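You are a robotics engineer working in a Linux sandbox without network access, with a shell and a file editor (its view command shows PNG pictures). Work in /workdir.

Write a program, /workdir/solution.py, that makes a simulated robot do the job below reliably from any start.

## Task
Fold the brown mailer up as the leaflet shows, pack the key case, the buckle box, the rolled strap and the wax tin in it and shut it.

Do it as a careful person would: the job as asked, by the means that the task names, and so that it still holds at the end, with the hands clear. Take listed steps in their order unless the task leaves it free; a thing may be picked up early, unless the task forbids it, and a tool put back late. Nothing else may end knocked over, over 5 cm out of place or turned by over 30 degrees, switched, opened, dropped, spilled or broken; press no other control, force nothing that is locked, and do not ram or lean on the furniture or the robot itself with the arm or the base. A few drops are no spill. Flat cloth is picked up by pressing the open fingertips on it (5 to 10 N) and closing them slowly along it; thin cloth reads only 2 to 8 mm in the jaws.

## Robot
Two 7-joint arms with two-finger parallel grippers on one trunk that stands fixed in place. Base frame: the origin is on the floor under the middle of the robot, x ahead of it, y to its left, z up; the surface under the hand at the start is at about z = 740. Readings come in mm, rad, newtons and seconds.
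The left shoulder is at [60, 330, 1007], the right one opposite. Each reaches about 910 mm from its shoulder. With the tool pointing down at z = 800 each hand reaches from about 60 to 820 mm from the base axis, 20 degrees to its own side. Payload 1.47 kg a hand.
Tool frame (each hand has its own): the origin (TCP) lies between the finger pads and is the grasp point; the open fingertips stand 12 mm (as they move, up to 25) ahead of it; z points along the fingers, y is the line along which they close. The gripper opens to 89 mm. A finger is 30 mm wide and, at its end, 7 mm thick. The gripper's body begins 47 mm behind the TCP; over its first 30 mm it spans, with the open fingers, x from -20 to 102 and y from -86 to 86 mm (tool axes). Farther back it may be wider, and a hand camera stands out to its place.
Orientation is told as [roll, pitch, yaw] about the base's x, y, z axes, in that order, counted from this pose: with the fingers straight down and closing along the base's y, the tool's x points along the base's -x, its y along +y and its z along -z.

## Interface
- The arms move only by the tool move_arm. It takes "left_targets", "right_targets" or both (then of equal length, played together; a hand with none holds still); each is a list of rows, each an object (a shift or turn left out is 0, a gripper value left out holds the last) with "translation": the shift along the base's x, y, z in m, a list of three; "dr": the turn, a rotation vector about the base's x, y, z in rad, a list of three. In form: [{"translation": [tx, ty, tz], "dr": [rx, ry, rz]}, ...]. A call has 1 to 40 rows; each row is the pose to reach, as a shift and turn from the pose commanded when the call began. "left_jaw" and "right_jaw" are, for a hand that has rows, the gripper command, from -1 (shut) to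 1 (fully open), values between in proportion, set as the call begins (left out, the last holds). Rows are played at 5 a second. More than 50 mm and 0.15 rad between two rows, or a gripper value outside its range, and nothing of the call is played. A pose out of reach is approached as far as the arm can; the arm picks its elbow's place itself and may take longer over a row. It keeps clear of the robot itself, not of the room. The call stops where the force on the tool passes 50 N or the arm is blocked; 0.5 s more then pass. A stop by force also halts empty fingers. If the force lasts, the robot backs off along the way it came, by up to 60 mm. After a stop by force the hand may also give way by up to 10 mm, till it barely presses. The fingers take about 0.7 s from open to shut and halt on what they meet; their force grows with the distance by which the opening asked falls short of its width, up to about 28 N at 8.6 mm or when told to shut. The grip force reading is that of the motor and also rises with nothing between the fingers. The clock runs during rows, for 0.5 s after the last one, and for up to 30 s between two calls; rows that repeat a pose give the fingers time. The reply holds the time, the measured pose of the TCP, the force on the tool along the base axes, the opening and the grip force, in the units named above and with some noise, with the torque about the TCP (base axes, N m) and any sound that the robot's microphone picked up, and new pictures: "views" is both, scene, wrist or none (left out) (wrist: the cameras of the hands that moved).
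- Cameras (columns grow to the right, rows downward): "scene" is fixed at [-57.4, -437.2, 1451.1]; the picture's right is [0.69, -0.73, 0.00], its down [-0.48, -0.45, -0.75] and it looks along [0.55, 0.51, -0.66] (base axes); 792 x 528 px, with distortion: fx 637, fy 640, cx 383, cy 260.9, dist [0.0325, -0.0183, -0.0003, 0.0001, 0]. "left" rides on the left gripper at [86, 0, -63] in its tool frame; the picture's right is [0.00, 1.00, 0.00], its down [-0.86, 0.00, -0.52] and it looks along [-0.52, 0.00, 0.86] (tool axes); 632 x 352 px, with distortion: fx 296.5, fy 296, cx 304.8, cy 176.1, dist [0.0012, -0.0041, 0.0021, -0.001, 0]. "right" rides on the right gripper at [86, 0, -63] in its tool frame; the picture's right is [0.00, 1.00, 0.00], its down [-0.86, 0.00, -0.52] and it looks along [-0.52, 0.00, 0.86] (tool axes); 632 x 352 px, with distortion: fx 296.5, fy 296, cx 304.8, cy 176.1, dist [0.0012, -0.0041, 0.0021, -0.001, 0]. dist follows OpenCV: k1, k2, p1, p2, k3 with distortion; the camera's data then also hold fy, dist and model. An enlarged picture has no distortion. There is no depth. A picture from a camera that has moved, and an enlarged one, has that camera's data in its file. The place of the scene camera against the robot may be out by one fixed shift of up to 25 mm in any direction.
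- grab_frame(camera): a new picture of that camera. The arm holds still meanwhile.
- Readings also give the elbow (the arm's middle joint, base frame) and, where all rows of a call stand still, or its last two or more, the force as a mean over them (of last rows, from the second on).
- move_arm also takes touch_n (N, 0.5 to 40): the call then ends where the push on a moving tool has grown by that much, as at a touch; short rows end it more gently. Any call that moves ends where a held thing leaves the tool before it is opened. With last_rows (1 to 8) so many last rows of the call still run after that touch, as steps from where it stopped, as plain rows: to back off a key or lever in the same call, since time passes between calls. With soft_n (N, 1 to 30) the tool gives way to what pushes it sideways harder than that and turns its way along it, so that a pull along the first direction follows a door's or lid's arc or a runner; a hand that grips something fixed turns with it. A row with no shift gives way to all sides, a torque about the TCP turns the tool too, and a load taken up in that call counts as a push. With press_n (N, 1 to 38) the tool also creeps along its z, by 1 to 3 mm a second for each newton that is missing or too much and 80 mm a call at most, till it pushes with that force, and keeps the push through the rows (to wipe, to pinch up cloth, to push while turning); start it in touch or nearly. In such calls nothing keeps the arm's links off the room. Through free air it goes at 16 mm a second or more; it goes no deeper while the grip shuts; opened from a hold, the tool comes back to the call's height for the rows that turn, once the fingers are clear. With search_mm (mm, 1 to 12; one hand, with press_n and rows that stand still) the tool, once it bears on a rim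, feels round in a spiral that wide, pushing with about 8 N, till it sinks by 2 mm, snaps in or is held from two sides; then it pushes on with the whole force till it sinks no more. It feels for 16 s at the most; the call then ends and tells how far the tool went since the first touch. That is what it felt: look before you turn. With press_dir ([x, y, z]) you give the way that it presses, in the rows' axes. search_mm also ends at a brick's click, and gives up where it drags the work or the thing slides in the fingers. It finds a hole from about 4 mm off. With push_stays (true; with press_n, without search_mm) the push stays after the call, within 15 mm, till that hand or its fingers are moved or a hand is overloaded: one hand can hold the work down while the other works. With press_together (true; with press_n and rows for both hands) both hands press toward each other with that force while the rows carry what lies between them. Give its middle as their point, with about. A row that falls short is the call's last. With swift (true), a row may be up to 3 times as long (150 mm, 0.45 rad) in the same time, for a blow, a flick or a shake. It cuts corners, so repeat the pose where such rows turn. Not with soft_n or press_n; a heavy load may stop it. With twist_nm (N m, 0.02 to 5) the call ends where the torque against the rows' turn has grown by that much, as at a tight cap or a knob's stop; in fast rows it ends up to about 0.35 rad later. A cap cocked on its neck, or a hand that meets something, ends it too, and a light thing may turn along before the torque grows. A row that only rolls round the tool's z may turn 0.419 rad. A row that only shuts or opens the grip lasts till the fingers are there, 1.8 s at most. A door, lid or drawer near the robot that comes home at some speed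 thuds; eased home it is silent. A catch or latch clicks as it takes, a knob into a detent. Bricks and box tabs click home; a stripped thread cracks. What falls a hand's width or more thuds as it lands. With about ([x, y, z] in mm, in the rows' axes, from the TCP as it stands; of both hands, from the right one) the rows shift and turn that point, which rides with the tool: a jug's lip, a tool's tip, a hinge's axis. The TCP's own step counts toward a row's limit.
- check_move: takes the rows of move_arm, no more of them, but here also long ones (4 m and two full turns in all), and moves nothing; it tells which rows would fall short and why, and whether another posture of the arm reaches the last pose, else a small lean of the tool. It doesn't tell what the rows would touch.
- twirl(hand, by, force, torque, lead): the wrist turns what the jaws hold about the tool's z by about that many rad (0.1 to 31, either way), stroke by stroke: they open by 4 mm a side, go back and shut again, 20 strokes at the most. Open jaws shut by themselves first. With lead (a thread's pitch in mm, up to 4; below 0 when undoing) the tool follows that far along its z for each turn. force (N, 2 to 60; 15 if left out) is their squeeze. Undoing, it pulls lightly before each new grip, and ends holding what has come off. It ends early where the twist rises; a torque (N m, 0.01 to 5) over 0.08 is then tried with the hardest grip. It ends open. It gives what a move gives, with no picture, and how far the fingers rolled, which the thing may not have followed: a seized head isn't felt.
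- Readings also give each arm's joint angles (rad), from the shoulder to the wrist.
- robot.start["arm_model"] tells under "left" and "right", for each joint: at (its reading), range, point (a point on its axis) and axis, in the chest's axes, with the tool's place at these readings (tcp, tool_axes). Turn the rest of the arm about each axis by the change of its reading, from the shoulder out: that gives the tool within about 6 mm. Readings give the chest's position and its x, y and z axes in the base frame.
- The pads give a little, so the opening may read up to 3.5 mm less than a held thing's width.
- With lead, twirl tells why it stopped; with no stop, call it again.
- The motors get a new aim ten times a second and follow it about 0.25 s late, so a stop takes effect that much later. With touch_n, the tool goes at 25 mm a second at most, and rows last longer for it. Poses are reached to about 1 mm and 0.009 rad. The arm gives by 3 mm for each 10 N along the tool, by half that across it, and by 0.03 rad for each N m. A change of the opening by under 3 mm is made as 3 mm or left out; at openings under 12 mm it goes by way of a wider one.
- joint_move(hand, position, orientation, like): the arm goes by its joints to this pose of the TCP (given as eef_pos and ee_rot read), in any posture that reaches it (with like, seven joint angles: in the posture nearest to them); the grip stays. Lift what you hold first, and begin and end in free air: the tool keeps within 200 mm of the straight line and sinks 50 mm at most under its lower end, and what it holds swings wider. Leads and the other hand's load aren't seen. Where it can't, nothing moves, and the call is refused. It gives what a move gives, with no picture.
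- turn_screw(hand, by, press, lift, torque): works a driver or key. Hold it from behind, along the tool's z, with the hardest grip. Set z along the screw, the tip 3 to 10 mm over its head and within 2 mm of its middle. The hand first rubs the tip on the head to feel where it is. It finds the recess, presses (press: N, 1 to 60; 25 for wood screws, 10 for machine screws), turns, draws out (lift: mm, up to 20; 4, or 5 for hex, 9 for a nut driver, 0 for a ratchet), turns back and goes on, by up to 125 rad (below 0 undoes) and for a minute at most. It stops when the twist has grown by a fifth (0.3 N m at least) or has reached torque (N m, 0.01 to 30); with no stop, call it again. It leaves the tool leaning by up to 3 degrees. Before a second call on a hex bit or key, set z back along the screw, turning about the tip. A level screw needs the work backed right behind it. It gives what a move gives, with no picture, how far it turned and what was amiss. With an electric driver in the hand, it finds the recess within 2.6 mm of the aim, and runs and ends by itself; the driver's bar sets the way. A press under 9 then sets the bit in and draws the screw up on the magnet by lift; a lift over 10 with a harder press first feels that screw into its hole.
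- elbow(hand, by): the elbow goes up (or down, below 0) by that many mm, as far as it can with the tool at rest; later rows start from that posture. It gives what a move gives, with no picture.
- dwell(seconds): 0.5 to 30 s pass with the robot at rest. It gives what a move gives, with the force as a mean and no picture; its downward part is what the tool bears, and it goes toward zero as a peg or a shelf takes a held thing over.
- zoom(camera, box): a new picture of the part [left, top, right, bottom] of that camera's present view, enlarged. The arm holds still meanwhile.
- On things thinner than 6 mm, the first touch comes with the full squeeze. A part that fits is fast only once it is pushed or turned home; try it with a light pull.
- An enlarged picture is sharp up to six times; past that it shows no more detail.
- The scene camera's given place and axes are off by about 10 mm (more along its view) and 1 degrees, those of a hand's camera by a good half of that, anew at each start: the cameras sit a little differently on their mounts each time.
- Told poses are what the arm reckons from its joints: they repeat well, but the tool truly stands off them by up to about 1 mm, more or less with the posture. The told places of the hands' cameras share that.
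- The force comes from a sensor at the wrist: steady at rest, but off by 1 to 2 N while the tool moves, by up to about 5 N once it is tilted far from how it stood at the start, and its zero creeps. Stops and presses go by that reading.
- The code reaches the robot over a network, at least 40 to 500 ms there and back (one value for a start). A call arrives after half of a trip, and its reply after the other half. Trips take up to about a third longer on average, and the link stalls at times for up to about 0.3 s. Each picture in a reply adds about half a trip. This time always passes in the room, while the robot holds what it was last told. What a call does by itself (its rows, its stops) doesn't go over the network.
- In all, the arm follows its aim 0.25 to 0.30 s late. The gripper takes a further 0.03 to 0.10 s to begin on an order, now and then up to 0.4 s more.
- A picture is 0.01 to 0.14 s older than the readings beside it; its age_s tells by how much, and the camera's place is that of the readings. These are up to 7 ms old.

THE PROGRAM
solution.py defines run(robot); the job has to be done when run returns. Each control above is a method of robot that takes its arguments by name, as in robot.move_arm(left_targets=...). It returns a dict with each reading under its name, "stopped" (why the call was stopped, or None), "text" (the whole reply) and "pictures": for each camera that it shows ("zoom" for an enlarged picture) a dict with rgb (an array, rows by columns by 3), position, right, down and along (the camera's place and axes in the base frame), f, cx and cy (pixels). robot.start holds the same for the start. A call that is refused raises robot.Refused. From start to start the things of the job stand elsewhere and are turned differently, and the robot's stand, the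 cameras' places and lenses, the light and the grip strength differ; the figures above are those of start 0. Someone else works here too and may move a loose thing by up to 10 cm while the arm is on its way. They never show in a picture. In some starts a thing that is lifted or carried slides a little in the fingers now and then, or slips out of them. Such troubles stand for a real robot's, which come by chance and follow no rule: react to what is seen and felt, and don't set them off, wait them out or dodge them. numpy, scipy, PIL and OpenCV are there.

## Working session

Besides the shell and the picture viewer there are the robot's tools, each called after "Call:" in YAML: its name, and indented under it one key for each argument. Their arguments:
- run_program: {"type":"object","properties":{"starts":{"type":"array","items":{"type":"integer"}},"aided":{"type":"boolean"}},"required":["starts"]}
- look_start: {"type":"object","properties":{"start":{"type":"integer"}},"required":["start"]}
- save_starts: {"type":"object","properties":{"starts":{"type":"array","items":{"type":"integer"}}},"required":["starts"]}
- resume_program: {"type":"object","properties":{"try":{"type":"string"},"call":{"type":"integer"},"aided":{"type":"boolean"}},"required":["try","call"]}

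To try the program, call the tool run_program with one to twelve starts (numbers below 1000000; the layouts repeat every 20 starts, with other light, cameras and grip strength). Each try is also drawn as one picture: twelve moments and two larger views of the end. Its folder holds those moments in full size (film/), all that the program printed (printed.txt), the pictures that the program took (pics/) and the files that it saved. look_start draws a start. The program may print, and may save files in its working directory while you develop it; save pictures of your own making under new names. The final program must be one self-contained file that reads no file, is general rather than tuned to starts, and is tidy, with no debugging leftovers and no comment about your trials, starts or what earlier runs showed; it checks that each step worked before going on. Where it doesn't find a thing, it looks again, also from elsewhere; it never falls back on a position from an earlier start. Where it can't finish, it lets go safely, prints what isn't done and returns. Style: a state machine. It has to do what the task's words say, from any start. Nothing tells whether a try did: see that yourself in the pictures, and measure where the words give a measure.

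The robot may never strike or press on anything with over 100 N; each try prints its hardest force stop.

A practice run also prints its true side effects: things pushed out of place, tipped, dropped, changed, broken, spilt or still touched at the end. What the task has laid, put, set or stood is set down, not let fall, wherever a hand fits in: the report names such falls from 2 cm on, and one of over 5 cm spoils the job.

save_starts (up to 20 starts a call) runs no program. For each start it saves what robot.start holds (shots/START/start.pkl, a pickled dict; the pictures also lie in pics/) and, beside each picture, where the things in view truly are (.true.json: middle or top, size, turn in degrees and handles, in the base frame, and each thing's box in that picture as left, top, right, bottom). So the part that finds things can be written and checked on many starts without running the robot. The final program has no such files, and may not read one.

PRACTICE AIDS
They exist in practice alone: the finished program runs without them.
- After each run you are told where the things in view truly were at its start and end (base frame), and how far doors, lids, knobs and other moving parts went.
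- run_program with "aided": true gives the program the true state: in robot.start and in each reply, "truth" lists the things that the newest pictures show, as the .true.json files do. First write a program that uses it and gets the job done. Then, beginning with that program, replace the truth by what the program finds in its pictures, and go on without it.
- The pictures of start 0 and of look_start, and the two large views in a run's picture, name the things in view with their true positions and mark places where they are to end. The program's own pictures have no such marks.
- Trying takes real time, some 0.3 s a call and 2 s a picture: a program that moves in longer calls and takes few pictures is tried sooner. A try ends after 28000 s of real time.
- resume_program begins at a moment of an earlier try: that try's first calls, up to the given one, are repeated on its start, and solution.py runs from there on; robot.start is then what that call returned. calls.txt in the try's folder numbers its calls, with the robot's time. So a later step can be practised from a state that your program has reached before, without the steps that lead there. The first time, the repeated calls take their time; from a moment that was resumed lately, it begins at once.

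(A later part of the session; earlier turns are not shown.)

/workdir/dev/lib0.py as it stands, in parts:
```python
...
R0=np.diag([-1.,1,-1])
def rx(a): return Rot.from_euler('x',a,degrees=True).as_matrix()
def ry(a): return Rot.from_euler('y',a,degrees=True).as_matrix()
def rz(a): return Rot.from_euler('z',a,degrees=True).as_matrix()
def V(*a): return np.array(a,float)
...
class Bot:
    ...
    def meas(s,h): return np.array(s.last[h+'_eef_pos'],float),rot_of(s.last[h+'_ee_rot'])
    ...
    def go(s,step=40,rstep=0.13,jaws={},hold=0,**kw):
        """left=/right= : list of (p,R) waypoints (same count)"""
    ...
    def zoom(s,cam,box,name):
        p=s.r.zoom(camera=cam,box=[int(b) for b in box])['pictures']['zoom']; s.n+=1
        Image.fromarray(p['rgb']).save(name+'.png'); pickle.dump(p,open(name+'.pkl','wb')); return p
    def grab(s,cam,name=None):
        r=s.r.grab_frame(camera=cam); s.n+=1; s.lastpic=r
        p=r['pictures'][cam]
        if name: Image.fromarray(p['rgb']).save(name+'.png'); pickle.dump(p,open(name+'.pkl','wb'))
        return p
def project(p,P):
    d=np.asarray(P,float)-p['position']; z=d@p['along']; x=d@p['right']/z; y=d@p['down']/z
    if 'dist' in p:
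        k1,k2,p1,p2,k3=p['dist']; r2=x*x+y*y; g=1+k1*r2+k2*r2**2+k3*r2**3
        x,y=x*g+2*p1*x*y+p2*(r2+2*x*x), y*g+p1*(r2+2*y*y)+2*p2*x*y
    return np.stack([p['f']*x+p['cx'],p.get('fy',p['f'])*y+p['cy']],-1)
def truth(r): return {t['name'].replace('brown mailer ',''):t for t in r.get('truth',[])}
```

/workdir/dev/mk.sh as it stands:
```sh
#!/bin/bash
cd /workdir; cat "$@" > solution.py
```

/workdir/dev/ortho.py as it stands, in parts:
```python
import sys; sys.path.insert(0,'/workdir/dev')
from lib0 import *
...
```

View /workdir/pics/ortho.png

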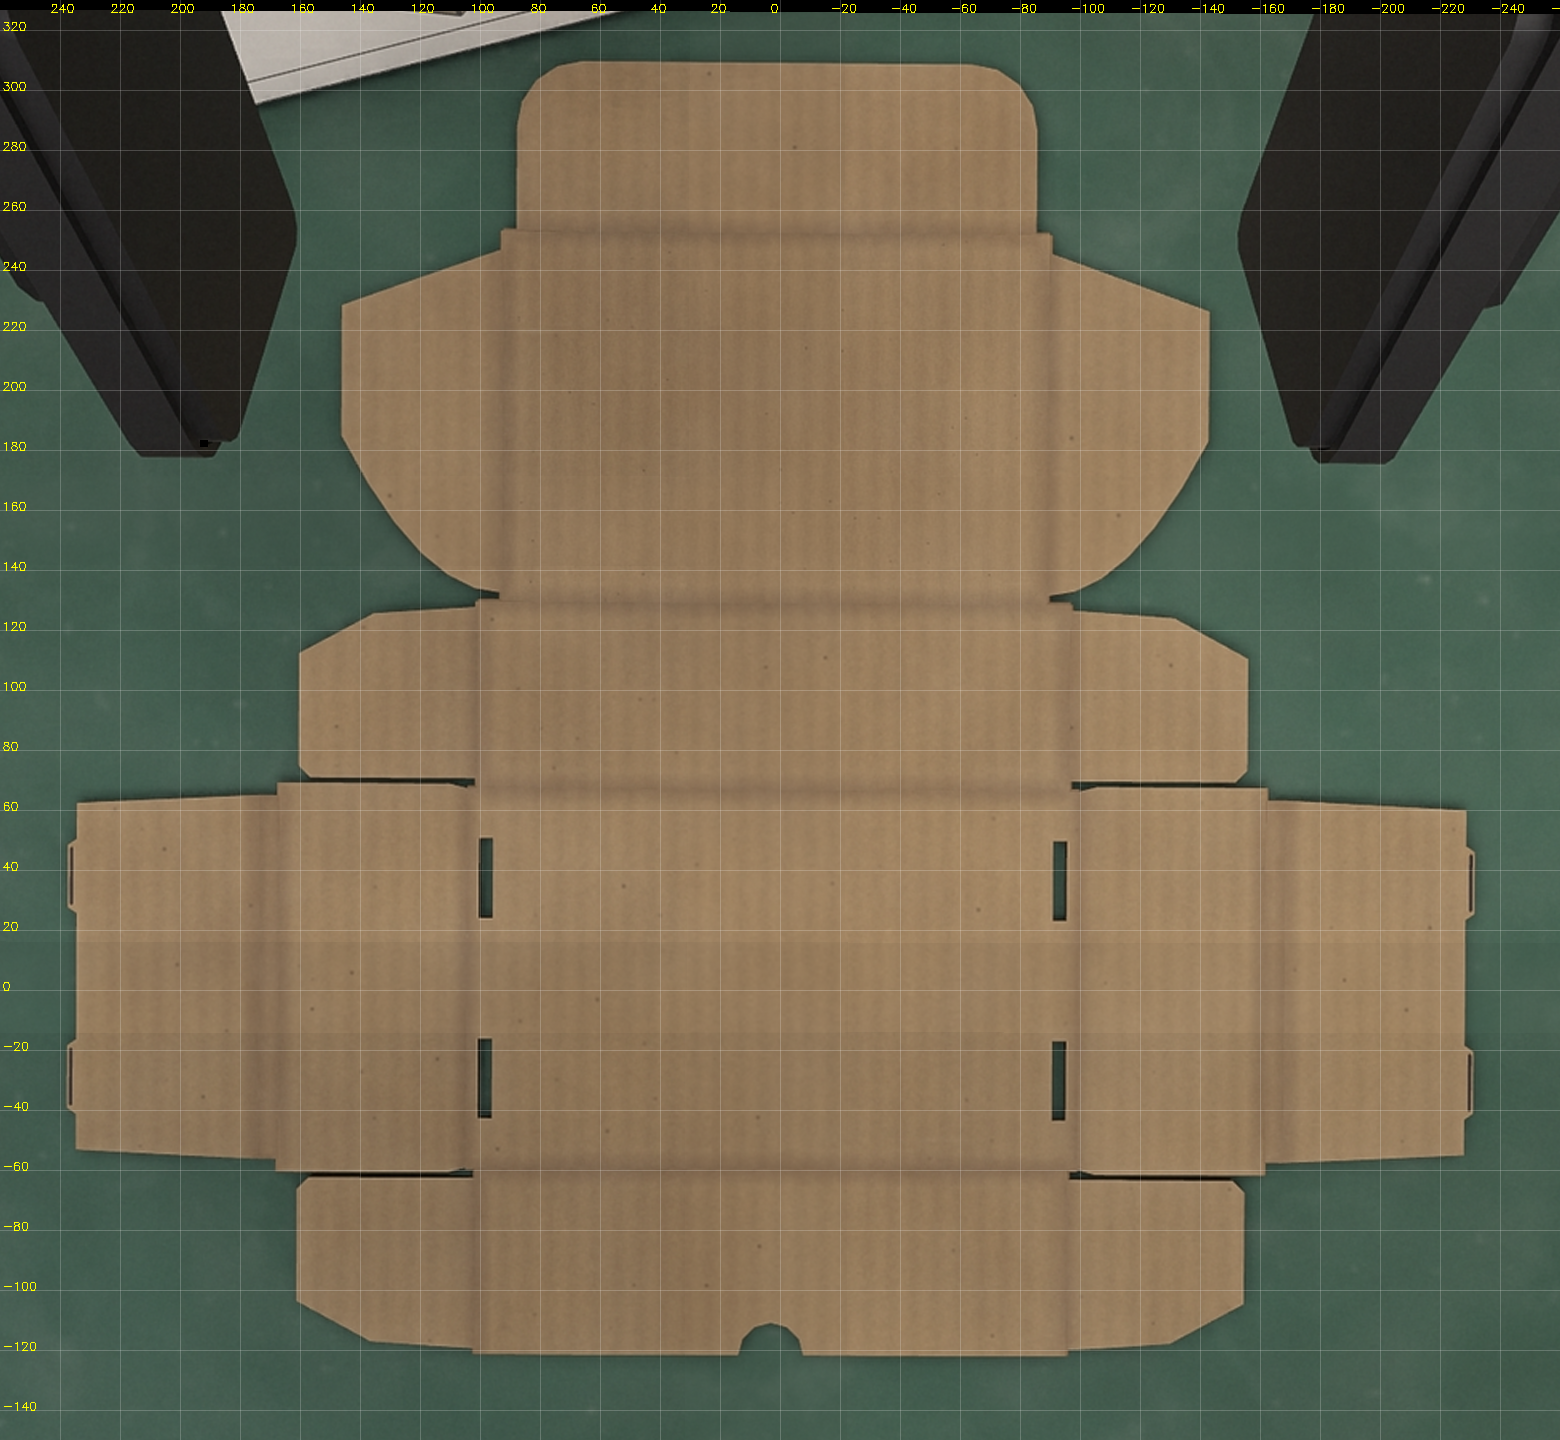

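```bash
cd /workdir; cat > dev/t2.py <<'E'
def run(robot):
    b=Bot(robot); T=truth(robot.start)
    Rl=ry(31.2)@R0
    cam=V(400,-60,1230)
    b.go(left=(V(400,200,1150),Rl),right=(V(400,-250,950),R0))
    Rr=rx(90)@R0
    b.go(right=(V(400,-30,880),Rr),hold=2)
    b.go(left=(cam-Rl@V(86,0,-63),Rl),hold=2)
    out=[]
    for k,(R,j) in enumerate([(Rr,89),(Rr,0),(Rr@rz(-90),0),(Rr@rz(-90),45),(Rr@rz(-90),89)]):
        b.go(right=(None,R),jaws={'right':j},hold=6)
        print(b.meas('right'),b.last['right_gripper_width'])
        p=b.zoom('left',[160,85,400,265],f'g{k}')
        p['tool']=b.meas('right'); pickle.dump(p,open(f'g{k}.pkl','wb'))
    b.go(left=(V(400,250,1100),R0))
    b.go(right=(V(450,-120,900),R0))
    for j in (0,20,45,70,89):
        b.go(right=(V(560,-150,780),R0),jaws={'right':j},hold=5)
        b.go(right=(V(560,-150,740),R0),step=2,touch_n=3)
        r=robot.dwell(seconds=0.5)
        print(j,r['right_eef_pos'],r['right_force'],r['right_gripper_width'])
    b.go(right=(V(560,-150,880),R0))
    print(r['text'], 'truth' in r)
E
dev/mk.sh dev/lib0.py dev/t2.py
```

```text
(no output)
```

Call:
run_program:
  starts: [2]

```text
start 2: the program ran to its end; ended at 59 s after 31 calls; force stops 0; side effects: none; picture: runs/004_start2/film.png
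truly, at the start (base frame, mm): brown mailer middle [426.0, 134.0, 741.0], turned -71.0 degrees; key case middle [360.0, -353.0, 758.0], turned 126.0 degrees; brown mailer inside top [430.0, 136.0, 743.0], turned -71.0 degrees; buckle box middle [435.0, -300.0, 759.0], turned 126.0 degrees; rolled strap middle [378.0, -222.0, 759.0], turned 126.0 degrees; wax tin middle [300.0, -272.0, 758.0], turned 126.0 degrees; brown mailer front wall middle [336.0, 103.0, 741.0], turned to 0.0 degrees (shut 90.0, open 0.0); brown mailer right front ear middle [380.0, -18.0, 741.0], turned to -0.0 degrees (shut 90.0, open 0.0); brown mailer right outer wall middle [471.0, 7.0, 741.0], turned to 0.0 degrees (shut 90.0, open 0.0); spares board middle [376.0, -288.0, 744.0], turned 126.0 degrees; brown mailer right wall top middle [483.0, -26.0, 741.0], turned to 0.0 degrees (shut 90.0, open 0.0); brown mailer back wall middle [516.0, 166.0, 741.0], turned to -0.0 degrees (shut 90.0, open 0.0); brown mailer right inner wall middle [494.0, -58.0, 741.0], turned to 0.0 degrees (shut 90.0, open 0.0); brown mailer right back ear middle [558.0, 44.0, 741.0], turned to 0.0 degrees (shut 90.0, open 0.0); brown mailer left front ear middle [295.0, 224.0, 741.0], turned to -0.0 degrees (shut 90.0, open 0.0); brown mailer left outer wall middle [381.0, 262.0, 741.0], turned to 0.0 degrees (shut 90.0, open 0.0)
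truly, at the end (base frame, mm): brown mailer middle [426.0, 134.0, 741.0], turned -71.0 degrees; brown mailer inside top [430.0, 136.0, 743.0], turned -71.0 degrees; buckle box middle [435.0, -300.0, 759.0], turned 126.0 degrees; rolled strap middle [378.0, -222.0, 759.0], turned 126.0 degrees; wax tin middle [300.0, -272.0, 758.0], turned 126.0 degrees; brown mailer right inner wall middle [494.0, -58.0, 741.0], turned to 0.0 degrees (shut 90.0, open 0.0); brown mailer right wall top middle [483.0, -26.0, 741.0], turned to 0.0 degrees (shut 90.0, open 0.0); brown mailer right outer wall middle [471.0, 7.0, 741.0], turned to 0.0 degrees (shut 90.0, open 0.0); brown mailer right back ear middle [558.0, 44.0, 741.0], turned to 0.0 degrees (shut 90.0, open 0.0); brown mailer right front ear middle [380.0, -18.0, 741.0], turned to -0.0 degrees (shut 90.0, open 0.0); spares board middle [376.0, -288.0, 744.0], turned 126.0 degrees; brown mailer right lid wing middle [645.0, 89.0, 741.0], turned to 0.0 degrees (shut 90.0, open 0.0); brown mailer back wall middle [516.0, 166.0, 741.0], turned to -0.0 degrees (shut 90.0, open 0.0); mailer leaflet middle [864.0, 25.0, 873.0], turned -101.0 degrees; brown mailer left wall top middle [370.0, 294.0, 741.0], turned to 0.0 degrees (shut 90.0, open 0.0); brown mailer left outer wall middle [381.0, 262.0, 741.0], turned to 0.0 degrees (shut 90.0, open 0.0)
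truly, parts that move: brown mailer front wall turns from 90 (shut) to 0 (open) degrees: 0 at the start, 0 to 0 on the way, 0 at the end; brown mailer right front ear turns from 90 (shut) to 0 (open) degrees: -0 at the start, -0 to -0 on the way, -0 at the end; brown mailer right outer wall turns from 90 (shut) to 0 (open) degrees: 0 at the start, 0 to 0 on the way, 0 at the end; brown mailer right wall top turns from 90 (shut) to 0 (open) degrees: 0 at the start, 0 to 0 on the way, 0 at the end; brown mailer back wall turns from 90 (shut) to 0 (open) degrees: -0 at the start, -0 to -0 on the way, -0 at the end; brown mailer right inner wall turns from 90 (shut) to 0 (open) degrees: 0 at the start, 0 to 0 on the way, 0 at the end; brown mailer right back ear turns from 90 (shut) to 0 (open) degrees: 0 at the start, 0 to 0 on the way, 0 at the end; brown mailer left front ear turns from 90 (shut) to 0 (open) degrees: -0 at the start, -0 to -0 on the way, -0 at the end

       [-0. ,  0. ,  1. ],
       [-0.2,  1. , -0. ]])) 0.0
STOP 10 stopped in row 2 (right hand): the arm was blocked (forearm on something outside); the commanded pose is now the measured one
(array([398.9, -30.7, 881.8]), array([[-1. , -0.2, -0. ],
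       [-0. ,  0. ,  1. ],
       [-0.2,  1. , -0. ]])) 45.4
STOP 12 stopped in row 2 (right hand): the arm was blocked (forearm on something outside); the commanded pose is now the measured one
(array([399.5, -32.1, 883.7]), array([[-1. , -0.2,  0. ],
       [-0. ,  0. ,  1. ],
       [-0.2,  1. , -0. ]])) 88.9
STOP 17 stopped in row 9 (right hand): the force on the tool changed by as much as was asked; the commanded pose now lies on the row's line, as far along as the tool got
0 [560.6, -150.7, 764.4] [0.0, 0.2, 0.3] 0.0
STOP 19 stopped in row 9 (right hand): the force on the tool changed by as much as was asked; the commanded pose now lies on the row's line, as far along as the tool got
20 [559.7, -149.7, 765.6] [-0.1, 0.2, 0.3] 20.2
STOP 21 stopped in row 10 (right hand): the force on the tool changed by as much as was asked; the commanded pose now lies on the row's line, as far along as the tool got
45 [560.2, -149.1, 763.8] [-0.3, 0.0, 0.3] 44.6
STOP 23 stopped in row 12 (right hand): the force on the tool changed by as much as was asked; the commanded pose now lies on the row's line, as far along as the tool got
70 [559.7, -149.8, 758.9] [-0.1, 0.2, 0.0] 69.8
STOP 25 stopped in row 16 (right hand): the force on the tool changed by as much as was asked; the commanded pose now lies on the row's line, as far along as the tool got
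89 [560.1, -150.4, 752.3] [-0.3, 0.4, 0.6] 88.9
t: 57.5
left_eef_pos: [391.6, 301.7, 1102.5]
left_ee_rot: [0.004, -0.005, 0.0]
left_force: [-0.1, 0.2, -0.1]
left_mean force: [-0.08, 0.14, -0.12]
left_moment: [-0.03, -0.02, 0.0]
left_gripper_width: 88.9
left_finger_force: 0.0
left_joint angles: [0.726, -0.562, -0.452, 2.105, -0.239, 1.548, -2.801]
left_elbow: [-11.1, 424.2, 1280.2]
right_eef_pos: [560.1, -150.4, 752.3]
right_ee_rot: [0.0, 0.0, -0.002]
right_force: [-0.3, 0.4, 0.6]
right_mean force: [-0.23, 0.33, 0.61]
right_moment: [-0.08, -0.03, -0.01]
right_gripper_width: 88.9
right_finger_force: 0.2
right_joint angles: [2.564, -0.92, -2.093, 1.918, -1.009, 0.955, -2.162]
right_elbow: [292.9, -428.0, 1164.0]
chest position: [-0.1, -0.0, 1007.0]
chest axes: [[1.0, 0.0, 0.0], [0.0, 1.0, 0.0], [0.0, 0.0, 1.0]]
hardest press of base, trunk or arm so far: 46 N
stops so far: 3 False
```

```bash
cd /workdir; head -30 runs/004_start2/printed.txt; cat > dev/gv.py <<'E'
import sys; sys.path.insert(0,'/workdir/dev')
from lib0 import *
ims=[]
for k in range(5):
    p=pickle.load(open(f'runs/004_start2/g{k}.pkl','rb')); t,R=p['tool']
    s=3.5
    a=np.arange(-100,110,1/s); z=np.arange(-130,40,1/s)
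    Z,A=np.meshgrid(z,a,indexing='ij')
    if k<2: L=np.stack([A,0*A+(7 if k else 48)*np.sign(R[2,1]),Z],-1)
    else: L=np.stack([0*A+15*np.sign(R[2,0]),A,Z],-1)
    uv=project(p,L@R.T+t).astype(np.float32)
    im=cv2.remap(p['rgb'],uv[...,0],uv[...,1],cv2.INTER_CUBIC)
    im=(255*(im/255.)**0.6).astype(np.uint8)
    for v in range(-120,40,20):
        r=int((v+130)*s); im[r]=im[r]*.6+100; cv2.putText(im,str(v),(0,r),0,.4,(255,255,0))
    for v in range(-80,110,20):
        r=int((v+100)*s); im[:,r]=im[:,r]*.6+100; cv2.putText(im,str(v),(r,10),0,.4,(255,255,0))
    ims.append(im)
Image.fromarray(np.vstack([np.hstack(ims[1:3]),np.hstack(ims[3:5])])).save('pics/grip.png')
E
python3 dev/gv.py
```

```text
(array([399.9, -30.4, 879.9]), array([[-1., -0., -0.],
       [-0.,  0.,  1.],
       [-0.,  1., -0.]])) 88.9
(array([400. , -30.4, 879.9]), array([[-1., -0., -0.],
       [-0.,  0.,  1.],
       [-0.,  1., -0.]])) 0.0
STOP 8 stopped in row 3 (right hand): the arm was blocked (forearm on something outside); the commanded pose is now the measured one
(array([398.7, -30.3, 880.1]), array([[-1. , -0.2, -0. ],
       [-0. ,  0. ,  1. ],
       [-0.2,  1. , -0. ]])) 0.0
STOP 10 stopped in row 2 (right hand): the arm was blocked (forearm on something outside); the commanded pose is now the measured one
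(array([398.9, -30.7, 881.8]), array([[-1. , -0.2, -0. ],
       [-0. ,  0. ,  1. ],
       [-0.2,  1. , -0. ]])) 45.4
STOP 12 stopped in row 2 (right hand): the arm was blocked (forearm on something outside); the commanded pose is now the measured one
(array([399.5, -32.1, 883.7]), array([[-1. , -0.2,  0. ],
       [-0. ,  0. ,  1. ],
       [-0.2,  1. , -0. ]])) 88.9
STOP 17 stopped in row 9 (right hand): the force on the tool changed by as much as was asked; the commanded pose now lies on the row's line, as far along as the tool got
0 [560.6, -150.7, 764.4] [0.0, 0.2, 0.3] 0.0
STOP 19 stopped in row 9 (right hand): the force on the tool changed by as much as was asked; the commanded pose now lies on the row's line, as far along as the tool got
20 [559.7, -149.7, 765.6] [-0.1, 0.2, 0.3] 20.2
STOP 21 stopped in row 10 (right hand): the force on the tool changed by as much as was asked; the commanded pose now lies on the row's line, as far along as the tool got
45 [560.2, -149.1, 763.8] [-0.3, 0.0, 0.3] 44.6
STOP 23 stopped in row 12 (right hand): the force on the tool changed by as much as was asked; the commanded pose now lies on the row's line, as far along as the tool got
70 [559.7, -149.8, 758.9] [-0.1, 0.2, 0.0] 69.8
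STOP 25 stopped in row 16 (right hand): the force on the tool changed by as much as was asked; the commanded pose now lies on the row's line, as far along as the tool got
89 [560.1, -150.4, 752.3] [-0.3, 0.4, 0.6] 88.9
t: 57.5
left_eef_pos: [391.6, 301.7, 1102.5]
```

View /workdir/pics/grip.png

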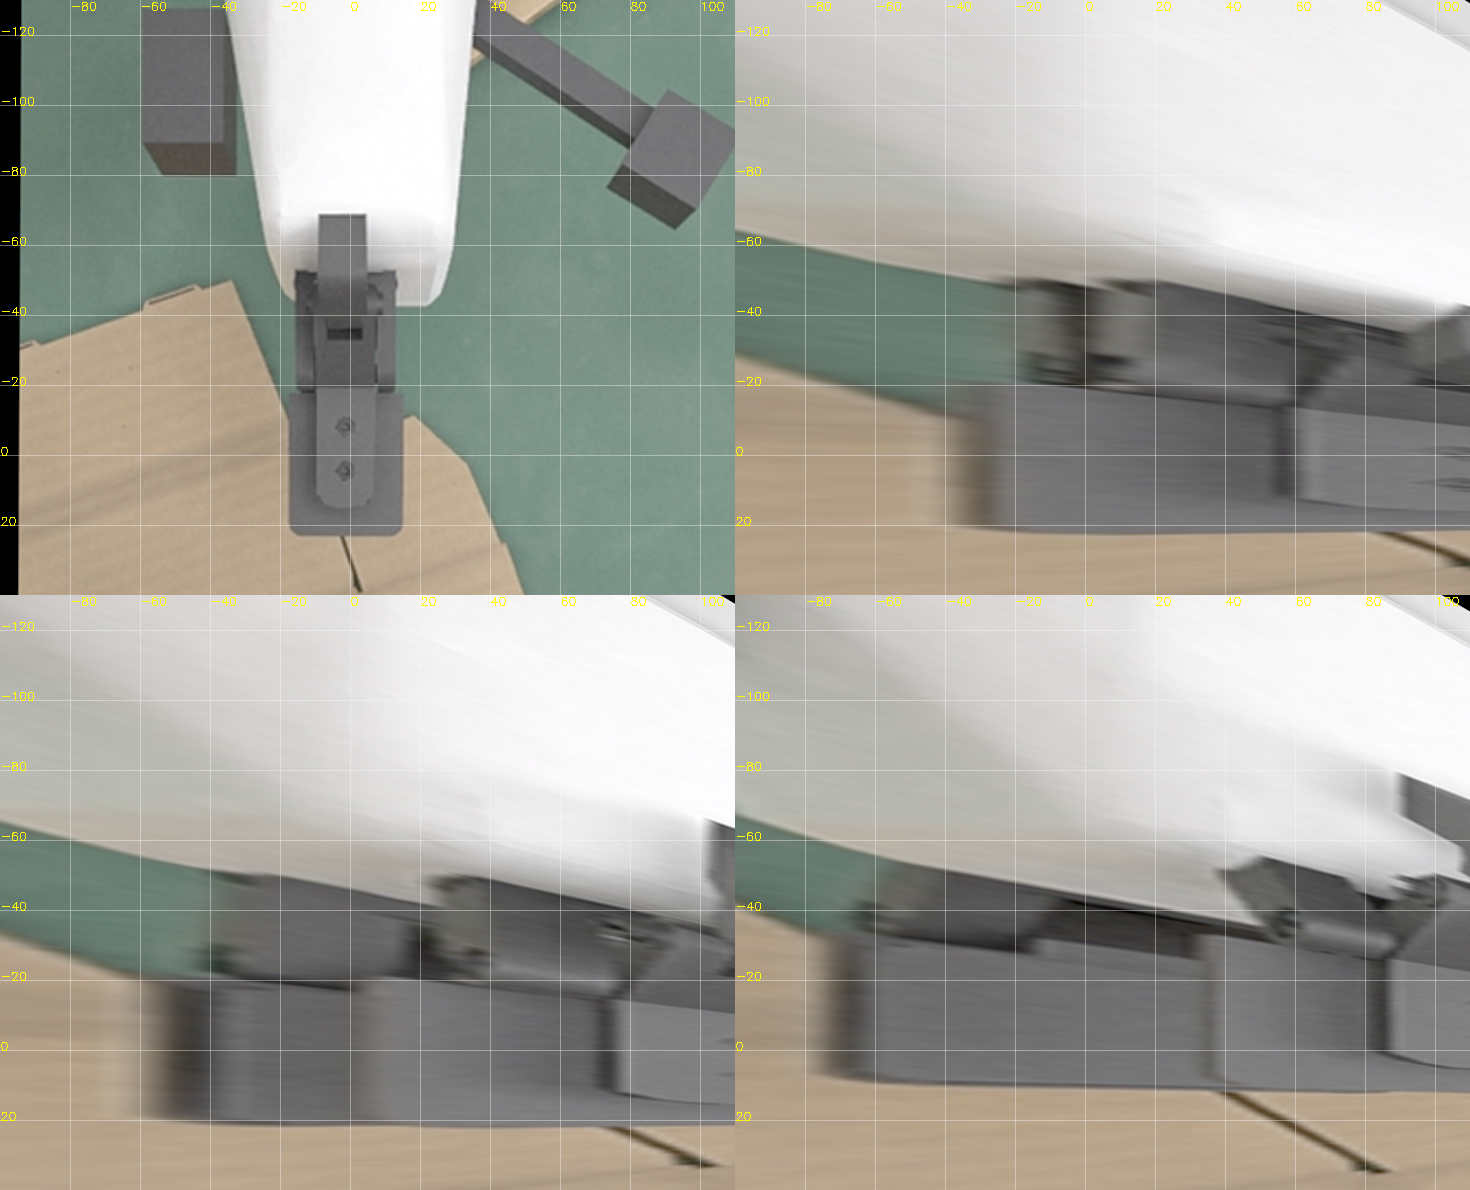

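```bash
cd /workdir; cat > dev/t2.py <<'E'
def run(robot):
    b=Bot(robot); sc=robot.start['pictures']['scene']
    P=V(480,330,1050)
    d=sc['position']-P; d/=np.linalg.norm(d)
    z=V(0,0,-1); z=z-d*(z@d); z/=np.linalg.norm(z)
    R=np.stack([-d,np.cross(z,-d),z],1)
    print(R, Rot.from_matrix(R@R0.T).as_euler('xyz',degrees=True))
    R=np.stack([d,np.cross(z,d),z],1)
    print(R, Rot.from_matrix(R@R0.T).as_euler('xyz',degrees=True))
    b.go(left=(P,R),hold=2)
    for k,j in enumerate((0,30,60,89)):
        b.go(left=(None,R),jaws={'left':j},hold=6)
        print(b.meas('left'),b.last['left_gripper_width'])
        u=project(sc,P-z*40); w=637*130/np.linalg.norm(sc['position']-P)
        p=b.zoom('scene',[u[0]-w,u[1]-w*.66,u[0]+w,u[1]+w*.66],f'g{k}')
        p['tool']=b.meas('left'); pickle.dump(p,open(f'g{k}.pkl','wb'))
E
dev/mk.sh dev/lib0.py dev/t2.py
```

```text
(no output)
```

Call:
run_program:
  starts: [2]

```text
start 2: the program ran to its end; ended at 16 s after 9 calls; force stops 0; side effects: none; picture: runs/005_start2/film.png
truly, at the start (base frame, mm): brown mailer middle [426.0, 134.0, 741.0], turned -71.0 degrees; key case middle [360.0, -353.0, 758.0], turned 126.0 degrees; brown mailer inside top [430.0, 136.0, 743.0], turned -71.0 degrees; buckle box middle [435.0, -300.0, 759.0], turned 126.0 degrees; rolled strap middle [378.0, -222.0, 759.0], turned 126.0 degrees; wax tin middle [300.0, -272.0, 758.0], turned 126.0 degrees; brown mailer front wall middle [336.0, 103.0, 741.0], turned to 0.0 degrees (shut 90.0, open 0.0); brown mailer right front ear middle [380.0, -18.0, 741.0], turned to -0.0 degrees (shut 90.0, open 0.0); brown mailer right outer wall middle [471.0, 7.0, 741.0], turned to 0.0 degrees (shut 90.0, open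 0.0); spares board middle [376.0, -288.0, 744.0], turned 126.0 degrees; brown mailer right wall top middle [483.0, -26.0, 741.0], turned to 0.0 degrees (shut 90.0, open 0.0); brown mailer back wall middle [516.0, 166.0, 741.0], turned to -0.0 degrees (shut 90.0, open 0.0); brown mailer right inner wall middle [494.0, -58.0, 741.0], turned to 0.0 degrees (shut 90.0, open 0.0); brown mailer right back ear middle [558.0, 44.0, 741.0], turned to 0.0 degrees (shut 90.0, open 0.0); brown mailer left front ear middle [295.0, 224.0, 741.0], turned to -0.0 degrees (shut 90.0, open 0.0); brown mailer left outer wall middle [381.0, 262.0, 741.0], turned to 0.0 degrees (shut 90.0, open 0.0)
truly, at the end (base frame, mm): brown mailer middle [426.0, 134.0, 741.0], turned -71.0 degrees; key case middle [360.0, -353.0, 758.0], turned 126.0 degrees; brown mailer inside top [430.0, 136.0, 743.0], turned -71.0 degrees; buckle box middle [435.0, -300.0, 759.0], turned 126.0 degrees; rolled strap middle [378.0, -222.0, 759.0], turned 126.0 degrees; wax tin middle [300.0, -272.0, 758.0], turned 126.0 degrees; brown mailer left back ear middle [472.0, 287.0, 741.0], turned to 0.0 degrees (shut 90.0, open 0.0); brown mailer left lid wing middle [568.0, 307.0, 741.0], turned to 0.0 degrees (shut 90.0, open 0.0); brown mailer left wall top middle [370.0, 294.0, 741.0], turned to 0.0 degrees (shut 90.0, open 0.0); brown mailer left outer wall middle [381.0, 262.0, 741.0], turned to 0.0 degrees (shut 90.0, open 0.0); brown mailer left inner wall middle [358.0, 327.0, 741.0], turned to 0.0 degrees (shut 90.0, open 0.0); spares board middle [376.0, -288.0, 744.0], turned 126.0 degrees; brown mailer back wall middle [516.0, 166.0, 741.0], turned to -0.0 degrees (shut 90.0, open 0.0); brown mailer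 lid middle [605.0, 197.0, 741.0], turned to 0.0 degrees (shut 90.0, open 0.0); brown mailer left front ear middle [295.0, 224.0, 741.0], turned to -0.0 degrees (shut 90.0, open 0.0); brown mailer tuck flap middle [690.0, 227.0, 741.0], turned to -0.0 degrees (shut 90.0, open 0.0)
truly, parts that move: brown mailer front wall turns from 90 (shut) to 0 (open) degrees: 0 at the start, 0 to 0 on the way, 0 at the end; brown mailer right front ear turns from 90 (shut) to 0 (open) degrees: -0 at the start, -0 to -0 on the way, -0 at the end; brown mailer right outer wall turns from 90 (shut) to 0 (open) degrees: 0 at the start, 0 to 0 on the way, 0 at the end; brown mailer right wall top turns from 90 (shut) to 0 (open) degrees: 0 at the start, 0 to 0 on the way, 0 at the end; brown mailer back wall turns from 90 (shut) to 0 (open) degrees: -0 at the start, -0 to -0 on the way, -0 at the end; brown mailer right inner wall turns from 90 (shut) to 0 (open) degrees: 0 at the start, 0 to 0 on the way, 0 at the end; brown mailer right back ear turns from 90 (shut) to 0 (open) degrees: 0 at the start, 0 to 0 on the way, 0 at the end; brown mailer left front ear turns from 90 (shut) to 0 (open) degrees: -0 at the start, -0 to -0 on the way, -0 at the end
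[[ 0.5 -0.6 -0.6]
 [-0.4 -0.8  0.5]
 [-0.8  0.  -0.7]] [  0.  -48.8 142.6]
[[-0.5  0.6 -0.6]
 [ 0.4  0.8  0.5]
 [ 0.8  0.  -0.7]] [  0.   48.8 -37.4]
(array([ 480.2,  329.7, 1050. ]), array([[-0.5,  0.6, -0.6],
       [ 0.4,  0.8,  0.5],
       [ 0.8,  0. , -0.7]])) 0.0
(array([ 480.2,  329.7, 1050. ]), array([[-0.5,  0.6, -0.6],
       [ 0.4,  0.8,  0.5],
       [ 0.8,  0. , -0.7]])) 29.9
(array([ 480.2,  329.7, 1050. ]), array([[-0.5,  0.6, -0.6],
       [ 0.4,  0.8,  0.5],
       [ 0.8,  0. , -0.7]])) 60.1
(array([ 480.2,  329.7, 1050. ]), array([[-0.5,  0.6, -0.6],
       [ 0.4,  0.8,  0.5],
       [ 0.8,  0. , -0.7]])) 88.9
```

```bash
cd /workdir; cat > dev/gv.py <<'E'
import sys; sys.path.insert(0,'/workdir/dev')
from lib0 import *
ims=[]
for k in range(4):
    p=pickle.load(open(f'runs/005_start2/g{k}.pkl','rb')); t,R=p['tool']
    s=3.5
    a=np.arange(-100,110,1/s); z=np.arange(-120,45,1/s)
    Z,A=np.meshgrid(z,a,indexing='ij')
    L=np.stack([0*A+10,A,Z],-1)
    uv=project(p,L@R.T+t).astype(np.float32)
    im=cv2.remap(p['rgb'],uv[...,0],uv[...,1],cv2.INTER_CUBIC)
    im=(255*(im/255.)**0.6).astype(np.uint8)
    for v in range(-100,50,20):
        r=int((v+120)*s); im[r]=im[r]*.6+100; cv2.putText(im,str(v),(0,r),0,.4,(255,255,0))
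    for v in range(-80,110,20):
        r=int((v+100)*s); im[:,r]=im[:,r]*.6+100; cv2.putText(im,str(v),(r,10),0,.4,(255,255,0))
    ims.append(im)
Image.fromarray(np.vstack([np.hstack(ims[:2]),np.hstack(ims[2:])])).save('pics/grip.png')
E
python3 dev/gv.py
```

```text
(no output)
```

View /workdir/pics/grip.png

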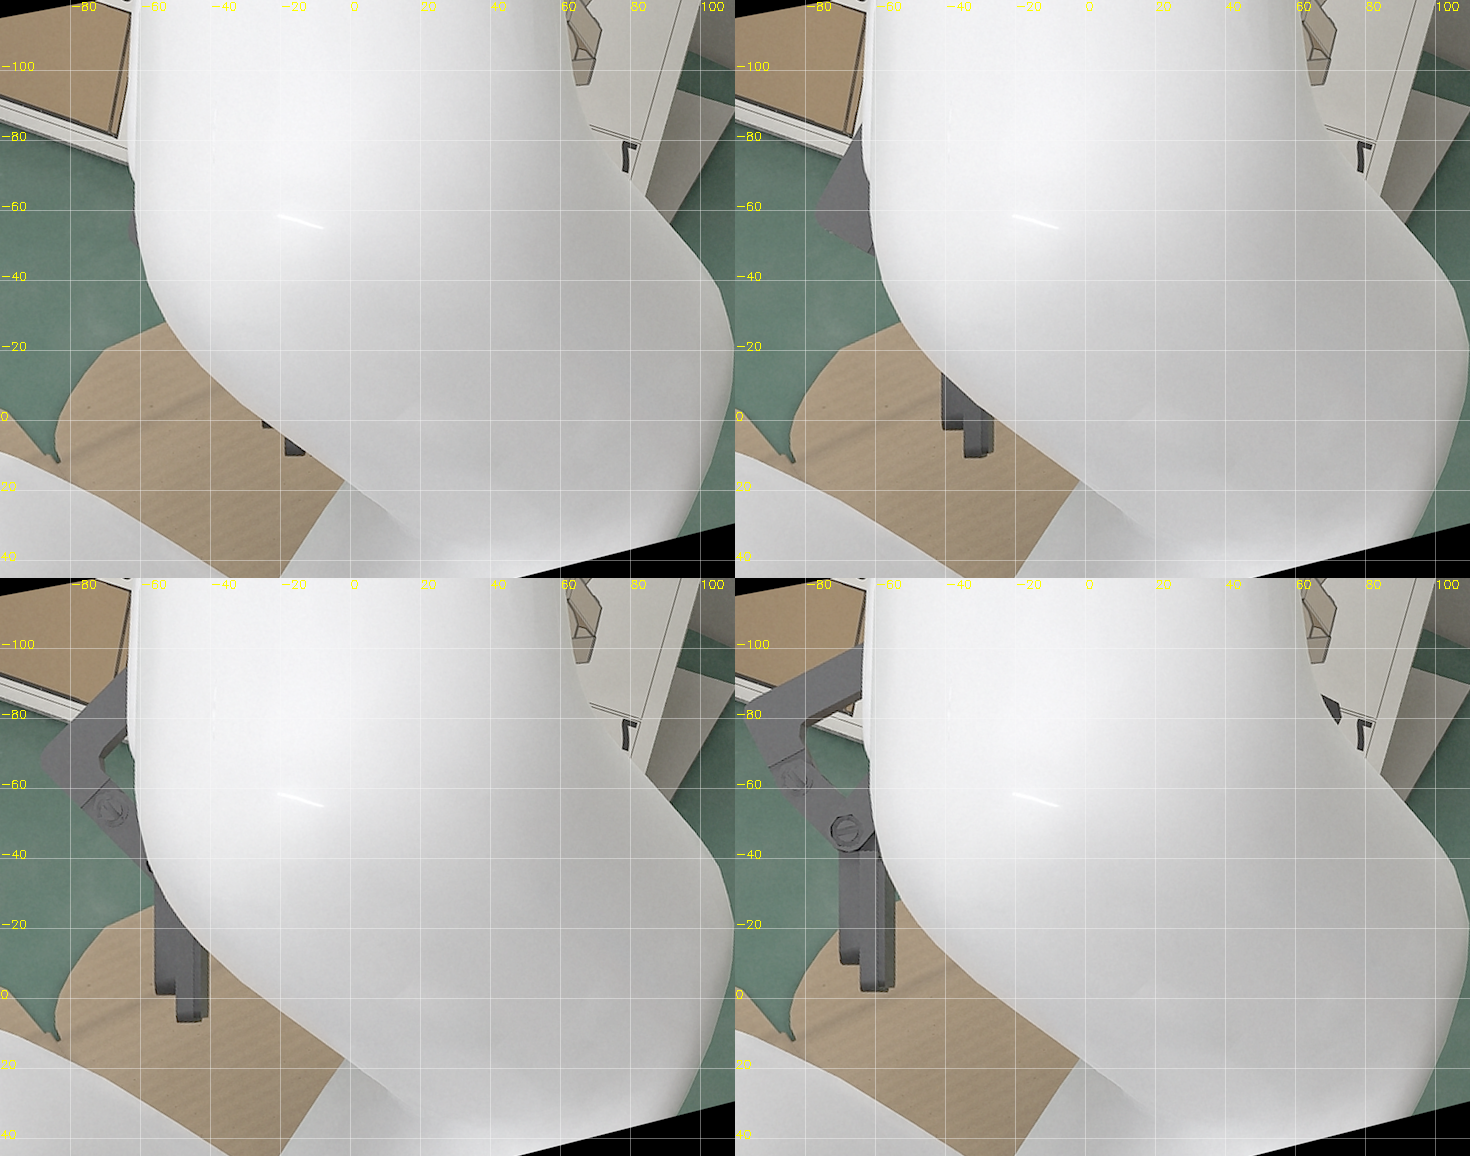

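```bash
cd /workdir; cat >> dev/lib0.py <<'E'
def angs(r):
    T=truth(r); s=''
    if 'brown mailer' in T: t=T['brown mailer']; s=f"{t['centre']} yaw {t['yaw']} tilt {t['tilt']} | "
    return s+' '.join(f"{''.join(w[0] for w in k.split()).upper() if k!='lid' else 'LID'}={t['now']:.0f}" for k,t in T.items() if 'now' in t)
def show(b,tag):
    r=b.last
    print(f"[{b.n}] t={r['t']:.0f} {tag}: L",np.array(r['left_force']),'R',np.array(r['right_force']),angs(r), [l for l in r['text'].split('\n') if 'sound' in l or 'heard' in l])
E
cat > dev/t3.py <<'E'
def run(robot):
    b=Bot(robot); T=truth(robot.start)
    c=V(*T['brown mailer']['centre'][:2],740); M=rz(T['brown mailer']['yaw']+90)
    def P(tip,R): R=M@R; return (c+M@V(*tip)-R[:,2]*24.6,R)
    Rr=rx(25)@R0
    Rl=rz(-90)@R0   # camera to +Y
    b.go(right=P((30,-70,200),Rr),left=P((-140,50,200),Rl),jaws={'left':0,'right':0})
    b.go(right=P((30,-70,15),Rr),left=P((-140,50,15),Rl),hold=1); show(b,'pre')
    b.go(right=P((30,-70,0),Rr),step=3,hold=2); show(b,'hold')
    print(b.meas('right')[0],b.cmd['right'][0])
    b.go(left=P((-140,50,0.7),Rl),step=3,hold=2); show(b,'down')
    for x in (-135,-134,-133,-132,-131):
        b.go(left=P((x,50,0.7),Rl),step=3,hold=2); show(b,f'x {x}')
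    def arc(a,r=60): return P((-64-7-r*np.cos(np.radians(a)),50,0.7+r*np.sin(np.radians(a))),Rl)
    b.grab('scene')
    for a in (3,6,10,15,20,30):
        b.go(left=arc(a),step=2,hold=2); show(b,f'a {a}')
    b.zoom('scene',[300,200,520,400],'z')
E
dev/mk.sh dev/lib0.py dev/t3.py
```

```text
(no output)
```

Call:
run_program:
  starts: [2]
  aided: true

```text
start 2: the program ran to its end; ended at 28 s after 17 calls; force stops 0; side effects: mailer is still touched; picture: runs/006_start2/film.png
truly, at the start (base frame, mm): brown mailer middle [426.0, 134.0, 741.0], turned -71.0 degrees; key case middle [360.0, -353.0, 758.0], turned 126.0 degrees; brown mailer inside top [430.0, 136.0, 743.0], turned -71.0 degrees; buckle box middle [435.0, -300.0, 759.0], turned 126.0 degrees; rolled strap middle [378.0, -222.0, 759.0], turned 126.0 degrees; wax tin middle [300.0, -272.0, 758.0], turned 126.0 degrees; brown mailer front wall middle [336.0, 103.0, 741.0], turned to 0.0 degrees (shut 90.0, open 0.0); brown mailer right front ear middle [380.0, -18.0, 741.0], turned to -0.0 degrees (shut 90.0, open 0.0); brown mailer right outer wall middle [471.0, 7.0, 741.0], turned to 0.0 degrees (shut 90.0, open 0.0); spares board middle [376.0, -288.0, 744.0], turned 126.0 degrees; brown mailer right wall top middle [483.0, -26.0, 741.0], turned to 0.0 degrees (shut 90.0, open 0.0); brown mailer back wall middle [516.0, 166.0, 741.0], turned to -0.0 degrees (shut 90.0, open 0.0); brown mailer right inner wall middle [494.0, -58.0, 741.0], turned to 0.0 degrees (shut 90.0, open 0.0); brown mailer right back ear middle [558.0, 44.0, 741.0], turned to 0.0 degrees (shut 90.0, open 0.0); brown mailer left front ear middle [295.0, 224.0, 741.0], turned to -0.0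 degrees (shut 90.0, open 0.0); brown mailer left outer wall middle [381.0, 262.0, 741.0], turned to 0.0 degrees (shut 90.0, open 0.0)
truly, at the end (base frame, mm): brown mailer middle [427.0, 135.0, 741.0], turned -71.0 degrees; key case middle [360.0, -353.0, 758.0], turned 126.0 degrees; brown mailer inside top [430.0, 136.0, 743.0], turned -71.0 degrees; buckle box middle [435.0, -300.0, 759.0], turned 126.0 degrees; rolled strap middle [378.0, -222.0, 759.0], turned 126.0 degrees; wax tin middle [300.0, -272.0, 758.0], turned 126.0 degrees; brown mailer right outer wall middle [472.0, 8.0, 741.0], turned to 0.0 degrees (shut 90.0, open 0.0); brown mailer front wall middle [337.0, 103.0, 742.0], turned to 0.0 degrees (shut 90.0, open 0.0); brown mailer right back ear middle [558.0, 45.0, 742.0], turned to 0.0 degrees (shut 90.0, open 0.0); brown mailer right wall top middle [483.0, -25.0, 742.0], turned to -0.0 degrees (shut 90.0, open 0.0); brown mailer left front ear middle [295.0, 225.0, 742.0], turned to -0.0 degrees (shut 90.0, open 0.0); brown mailer back wall middle [517.0, 167.0, 741.0], turned to 0.0 degrees (shut 90.0, open 0.0); brown mailer right inner wall middle [495.0, -58.0, 742.0], turned to -0.0 degrees (shut 90.0, open 0.0); brown mailer right front ear middle [381.0, -18.0, 741.0], turned to 0.0 degrees (shut 90.0, open 0.0); brown mailer left outer wall middle [382.0, 262.0, 742.0], turned to 0.0 degrees (shut 90.0, open 0.0); brown mailer right lid wing middle [645.0, 89.0, 741.0], turned to 0.0 degrees (shut 90.0, open 0.0)
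truly, parts that move: brown mailer front wall turns from 90 (shut) to 0 (open) degrees: 0 at the start, 0 to 0 on the way, 0 at the end; brown mailer right front ear turns from 90 (shut) to 0 (open) degrees: -0 at the start, -0 to -0 on the way, 0 at the end; brown mailer right outer wall turns from 90 (shut) to 0 (open) degrees: 0 at the start, 0 to 0 on the way, 0 at the end; brown mailer right wall top turns from 90 (shut) to 0 (open) degrees: 0 at the start, 0 to 0 on the way, -0 at the end; brown mailer back wall turns from 90 (shut) to 0 (open) degrees: -0 at the start, -0 to -0 on the way, 0 at the end; brown mailer right inner wall turns from 90 (shut) to 0 (open) degrees: 0 at the start, 0 to 0 on the way, -0 at the end; brown mailer right back ear turns from 90 (shut) to 0 (open) degrees: 0 at the start, 0 to 0 on the way, 0 at the end; brown mailer left front ear turns from 90 (shut) to 0 (open) degrees: -0 at the start, -0 to -0 on the way, -0 at the end
[2] t=5 pre: L [-0.3  0.   0. ] R [-0.3  0.5  0.3] [426.0, 134.0, 741.0] yaw -71.0 tilt 0 | ROW=0 FW=0 RBE=0 LFE=-0 RWT=0 BW=-0 RIW=0 RFE=-0 LOW=0 RLW=0 []
[3] t=7 hold: L [-0.2  0.1  0. ] R [-1.2 -1.1  6.9] [427.0, 135.0, 741.0] yaw -71.0 tilt 0 | ROW=0 FW=0 RBE=0 RWT=-0 LFE=-0 BW=0 RIW=-0 RFE=0 RLW=0 LOW=0 []
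[481.   67.8 766.3] [480.5  67.8 762.3]
[4] t=9 down: L [-0.2  0.1 -0.3] R [-1.1 -1.1  7. ] [427.0, 135.0, 741.0] yaw -71.0 tilt 0 | ROW=0 FW=0 RBE=0 LFE=-0 RWT=-0 BW=0 RIW=-0 RFE=0 LOW=0 RLW=0 []
[5] t=11 x -135: L [-0.4  0.1 -0.2] R [-1.2 -1.1  6.9] [427.0, 135.0, 741.0] yaw -71.0 tilt 0 | ROW=0 FW=0 RBE=0 LFE=-0 RWT=-0 BW=0 RIW=-0 RFE=0 LOW=0 RLW=0 []
[6] t=12 x -134: L [-0.4  0.3 -0.2] R [-1.2 -1.1  6.8] [427.0, 135.0, 741.0] yaw -71.0 tilt 0 | ROW=0 FW=0 RBE=0 LFE=-0 RWT=-0 BW=0 RIW=-0 RFE=0 LOW=0 RLW=0 []
[7] t=14 x -133: L [-0.3  0.1 -0.2] R [-1.1 -1.1  6.8] [427.0, 135.0, 741.0] yaw -71.0 tilt 0 | ROW=0 FW=0 RBE=0 LFE=-0 RWT=-0 BW=0 RIW=-0 RFE=0 LOW=0 RLW=0 []
[8] t=15 x -132: L [-0.4  0.3  0.6] R [-1.  -0.9  6.8] [427.0, 135.0, 741.0] yaw -71.0 tilt 0 | ROW=0 FW=-0 RBE=0 LFE=-0 RWT=-0 BW=0 RIW=-0 RFE=0 LOW=0 RLW=0 []
[9] t=16 x -131: L [-1.6  1.   2.5] R [-1.  -0.8  6.7] [427.0, 135.0, 741.0] yaw -71.0 tilt 0 | ROW=0 FW=-0 RBE=0 LFE=-0 RWT=-0 BW=0 RIW=-0 RFE=0 LOW=0 RLW=0 []
[11] t=18 a 3: L [-0.4  0.2 -0.1] R [-1.1 -0.9  6.8] [427.0, 135.0, 741.0] yaw -71.0 tilt 0 | ROW=0 FW=-0 RBE=0 LFE=-0 RWT=-0 BW=0 RIW=-0 RFE=0 LOW=0 RLW=0 []
[12] t=20 a 6: L [-0.4  0.2 -0.3] R [-0.9 -0.9  6.8] [427.0, 135.0, 741.0] yaw -71.0 tilt 0 | ROW=0 FW=-0 RBE=0 LFE=-0 RWT=-0 BW=0 RIW=-0 RFE=0 LOW=0 RLW=0 []
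[13] t=22 a 10: L [-0.4  0.1 -0.2] R [-1.  -0.9  6.8] [427.0, 135.0, 741.0] yaw -71.0 tilt 0 | ROW=0 FW=0 RBE=0 LFE=-0 RWT=-0 BW=0 RIW=-0 RFE=0 LOW=0 RLW=0 []
[14] t=23 a 15: L [-0.1  0.  -0.1] R [-0.9 -0.8  6.7] [427.0, 135.0, 741.0] yaw -71.0 tilt 0 | ROW=0 FW=0 RBE=0 LFE=-0 RWT=-0 BW=0 RIW=-0 RFE=0 LOW=0 RLW=0 []
[15] t=25 a 20: L [-0.3  0.  -0.1] R [-0.9 -0.7  6.7] [427.0, 135.0, 741.0] yaw -71.0 tilt 0 | ROW=0 FW=0 RBE=0 LFE=-0 RWT=-0 BW=0 RIW=-0 RFE=0 LOW=0 RLW=0 []
[16] t=27 a 30: L [-0.1 -0.1 -0.3] R [-1.3 -1.2  7.1] [427.0, 135.0, 741.0] yaw -71.0 tilt 0 | ROW=0 FW=0 RBE=0 RWT=-0 LFE=-0 BW=0 RIW=-0 RFE=0 LOW=0 RLW=0 []
```

```bash
cd /workdir; cat > dev/t3.py <<'E'
def run(robot):
    b=Bot(robot); T=truth(robot.start)
    c=V(*T['brown mailer']['centre'][:2],740); M=rz(T['brown mailer']['yaw']+90)
    def P(tip,R,off=(0,0,24.6)): R=M@R; return (c+M@V(*tip)-R@V(*off),R)
    Rr=rx(25)@R0
    Rl=ry(-5)@rz(-90)@R0   # camera to +Y ; tool y = +X
    o=(0,-44.45,12.2)
    b.go(right=P((30,-70,200),Rr),left=P((-140,50,200),Rl,o),jaws={'left':89,'right':0})
    b.go(right=P((30,-70,15),Rr),left=P((-133,50,15),Rl,o),hold=1); show(b,'pre')
    b.go(right=P((30,-70,-1),Rr),step=3,hold=2); show(b,'hold')
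    for z in (1.5,1,.5,0):
        b.go(left=P((-133,50,z),Rl,o),step=3,hold=2); show(b,f'down {z}')
    for x in (-127,-126,-125,-124,-123,-122):
        b.go(left=P((x,50,0.3),Rl,o),step=3,hold=2); show(b,f'x {x}')
    def arc(a,r=58): return P((-64-r*np.cos(np.radians(a)),50,0.3+r*np.sin(np.radians(a))),Rl,o)
    for a in (3,6,10,15,20,30):
        b.go(left=arc(a),step=2,hold=2); show(b,f'a {a}')
    b.zoom('scene',[300,200,520,400],'z')
E
dev/mk.sh dev/lib0.py dev/t3.py
```

```text
(no output)
```

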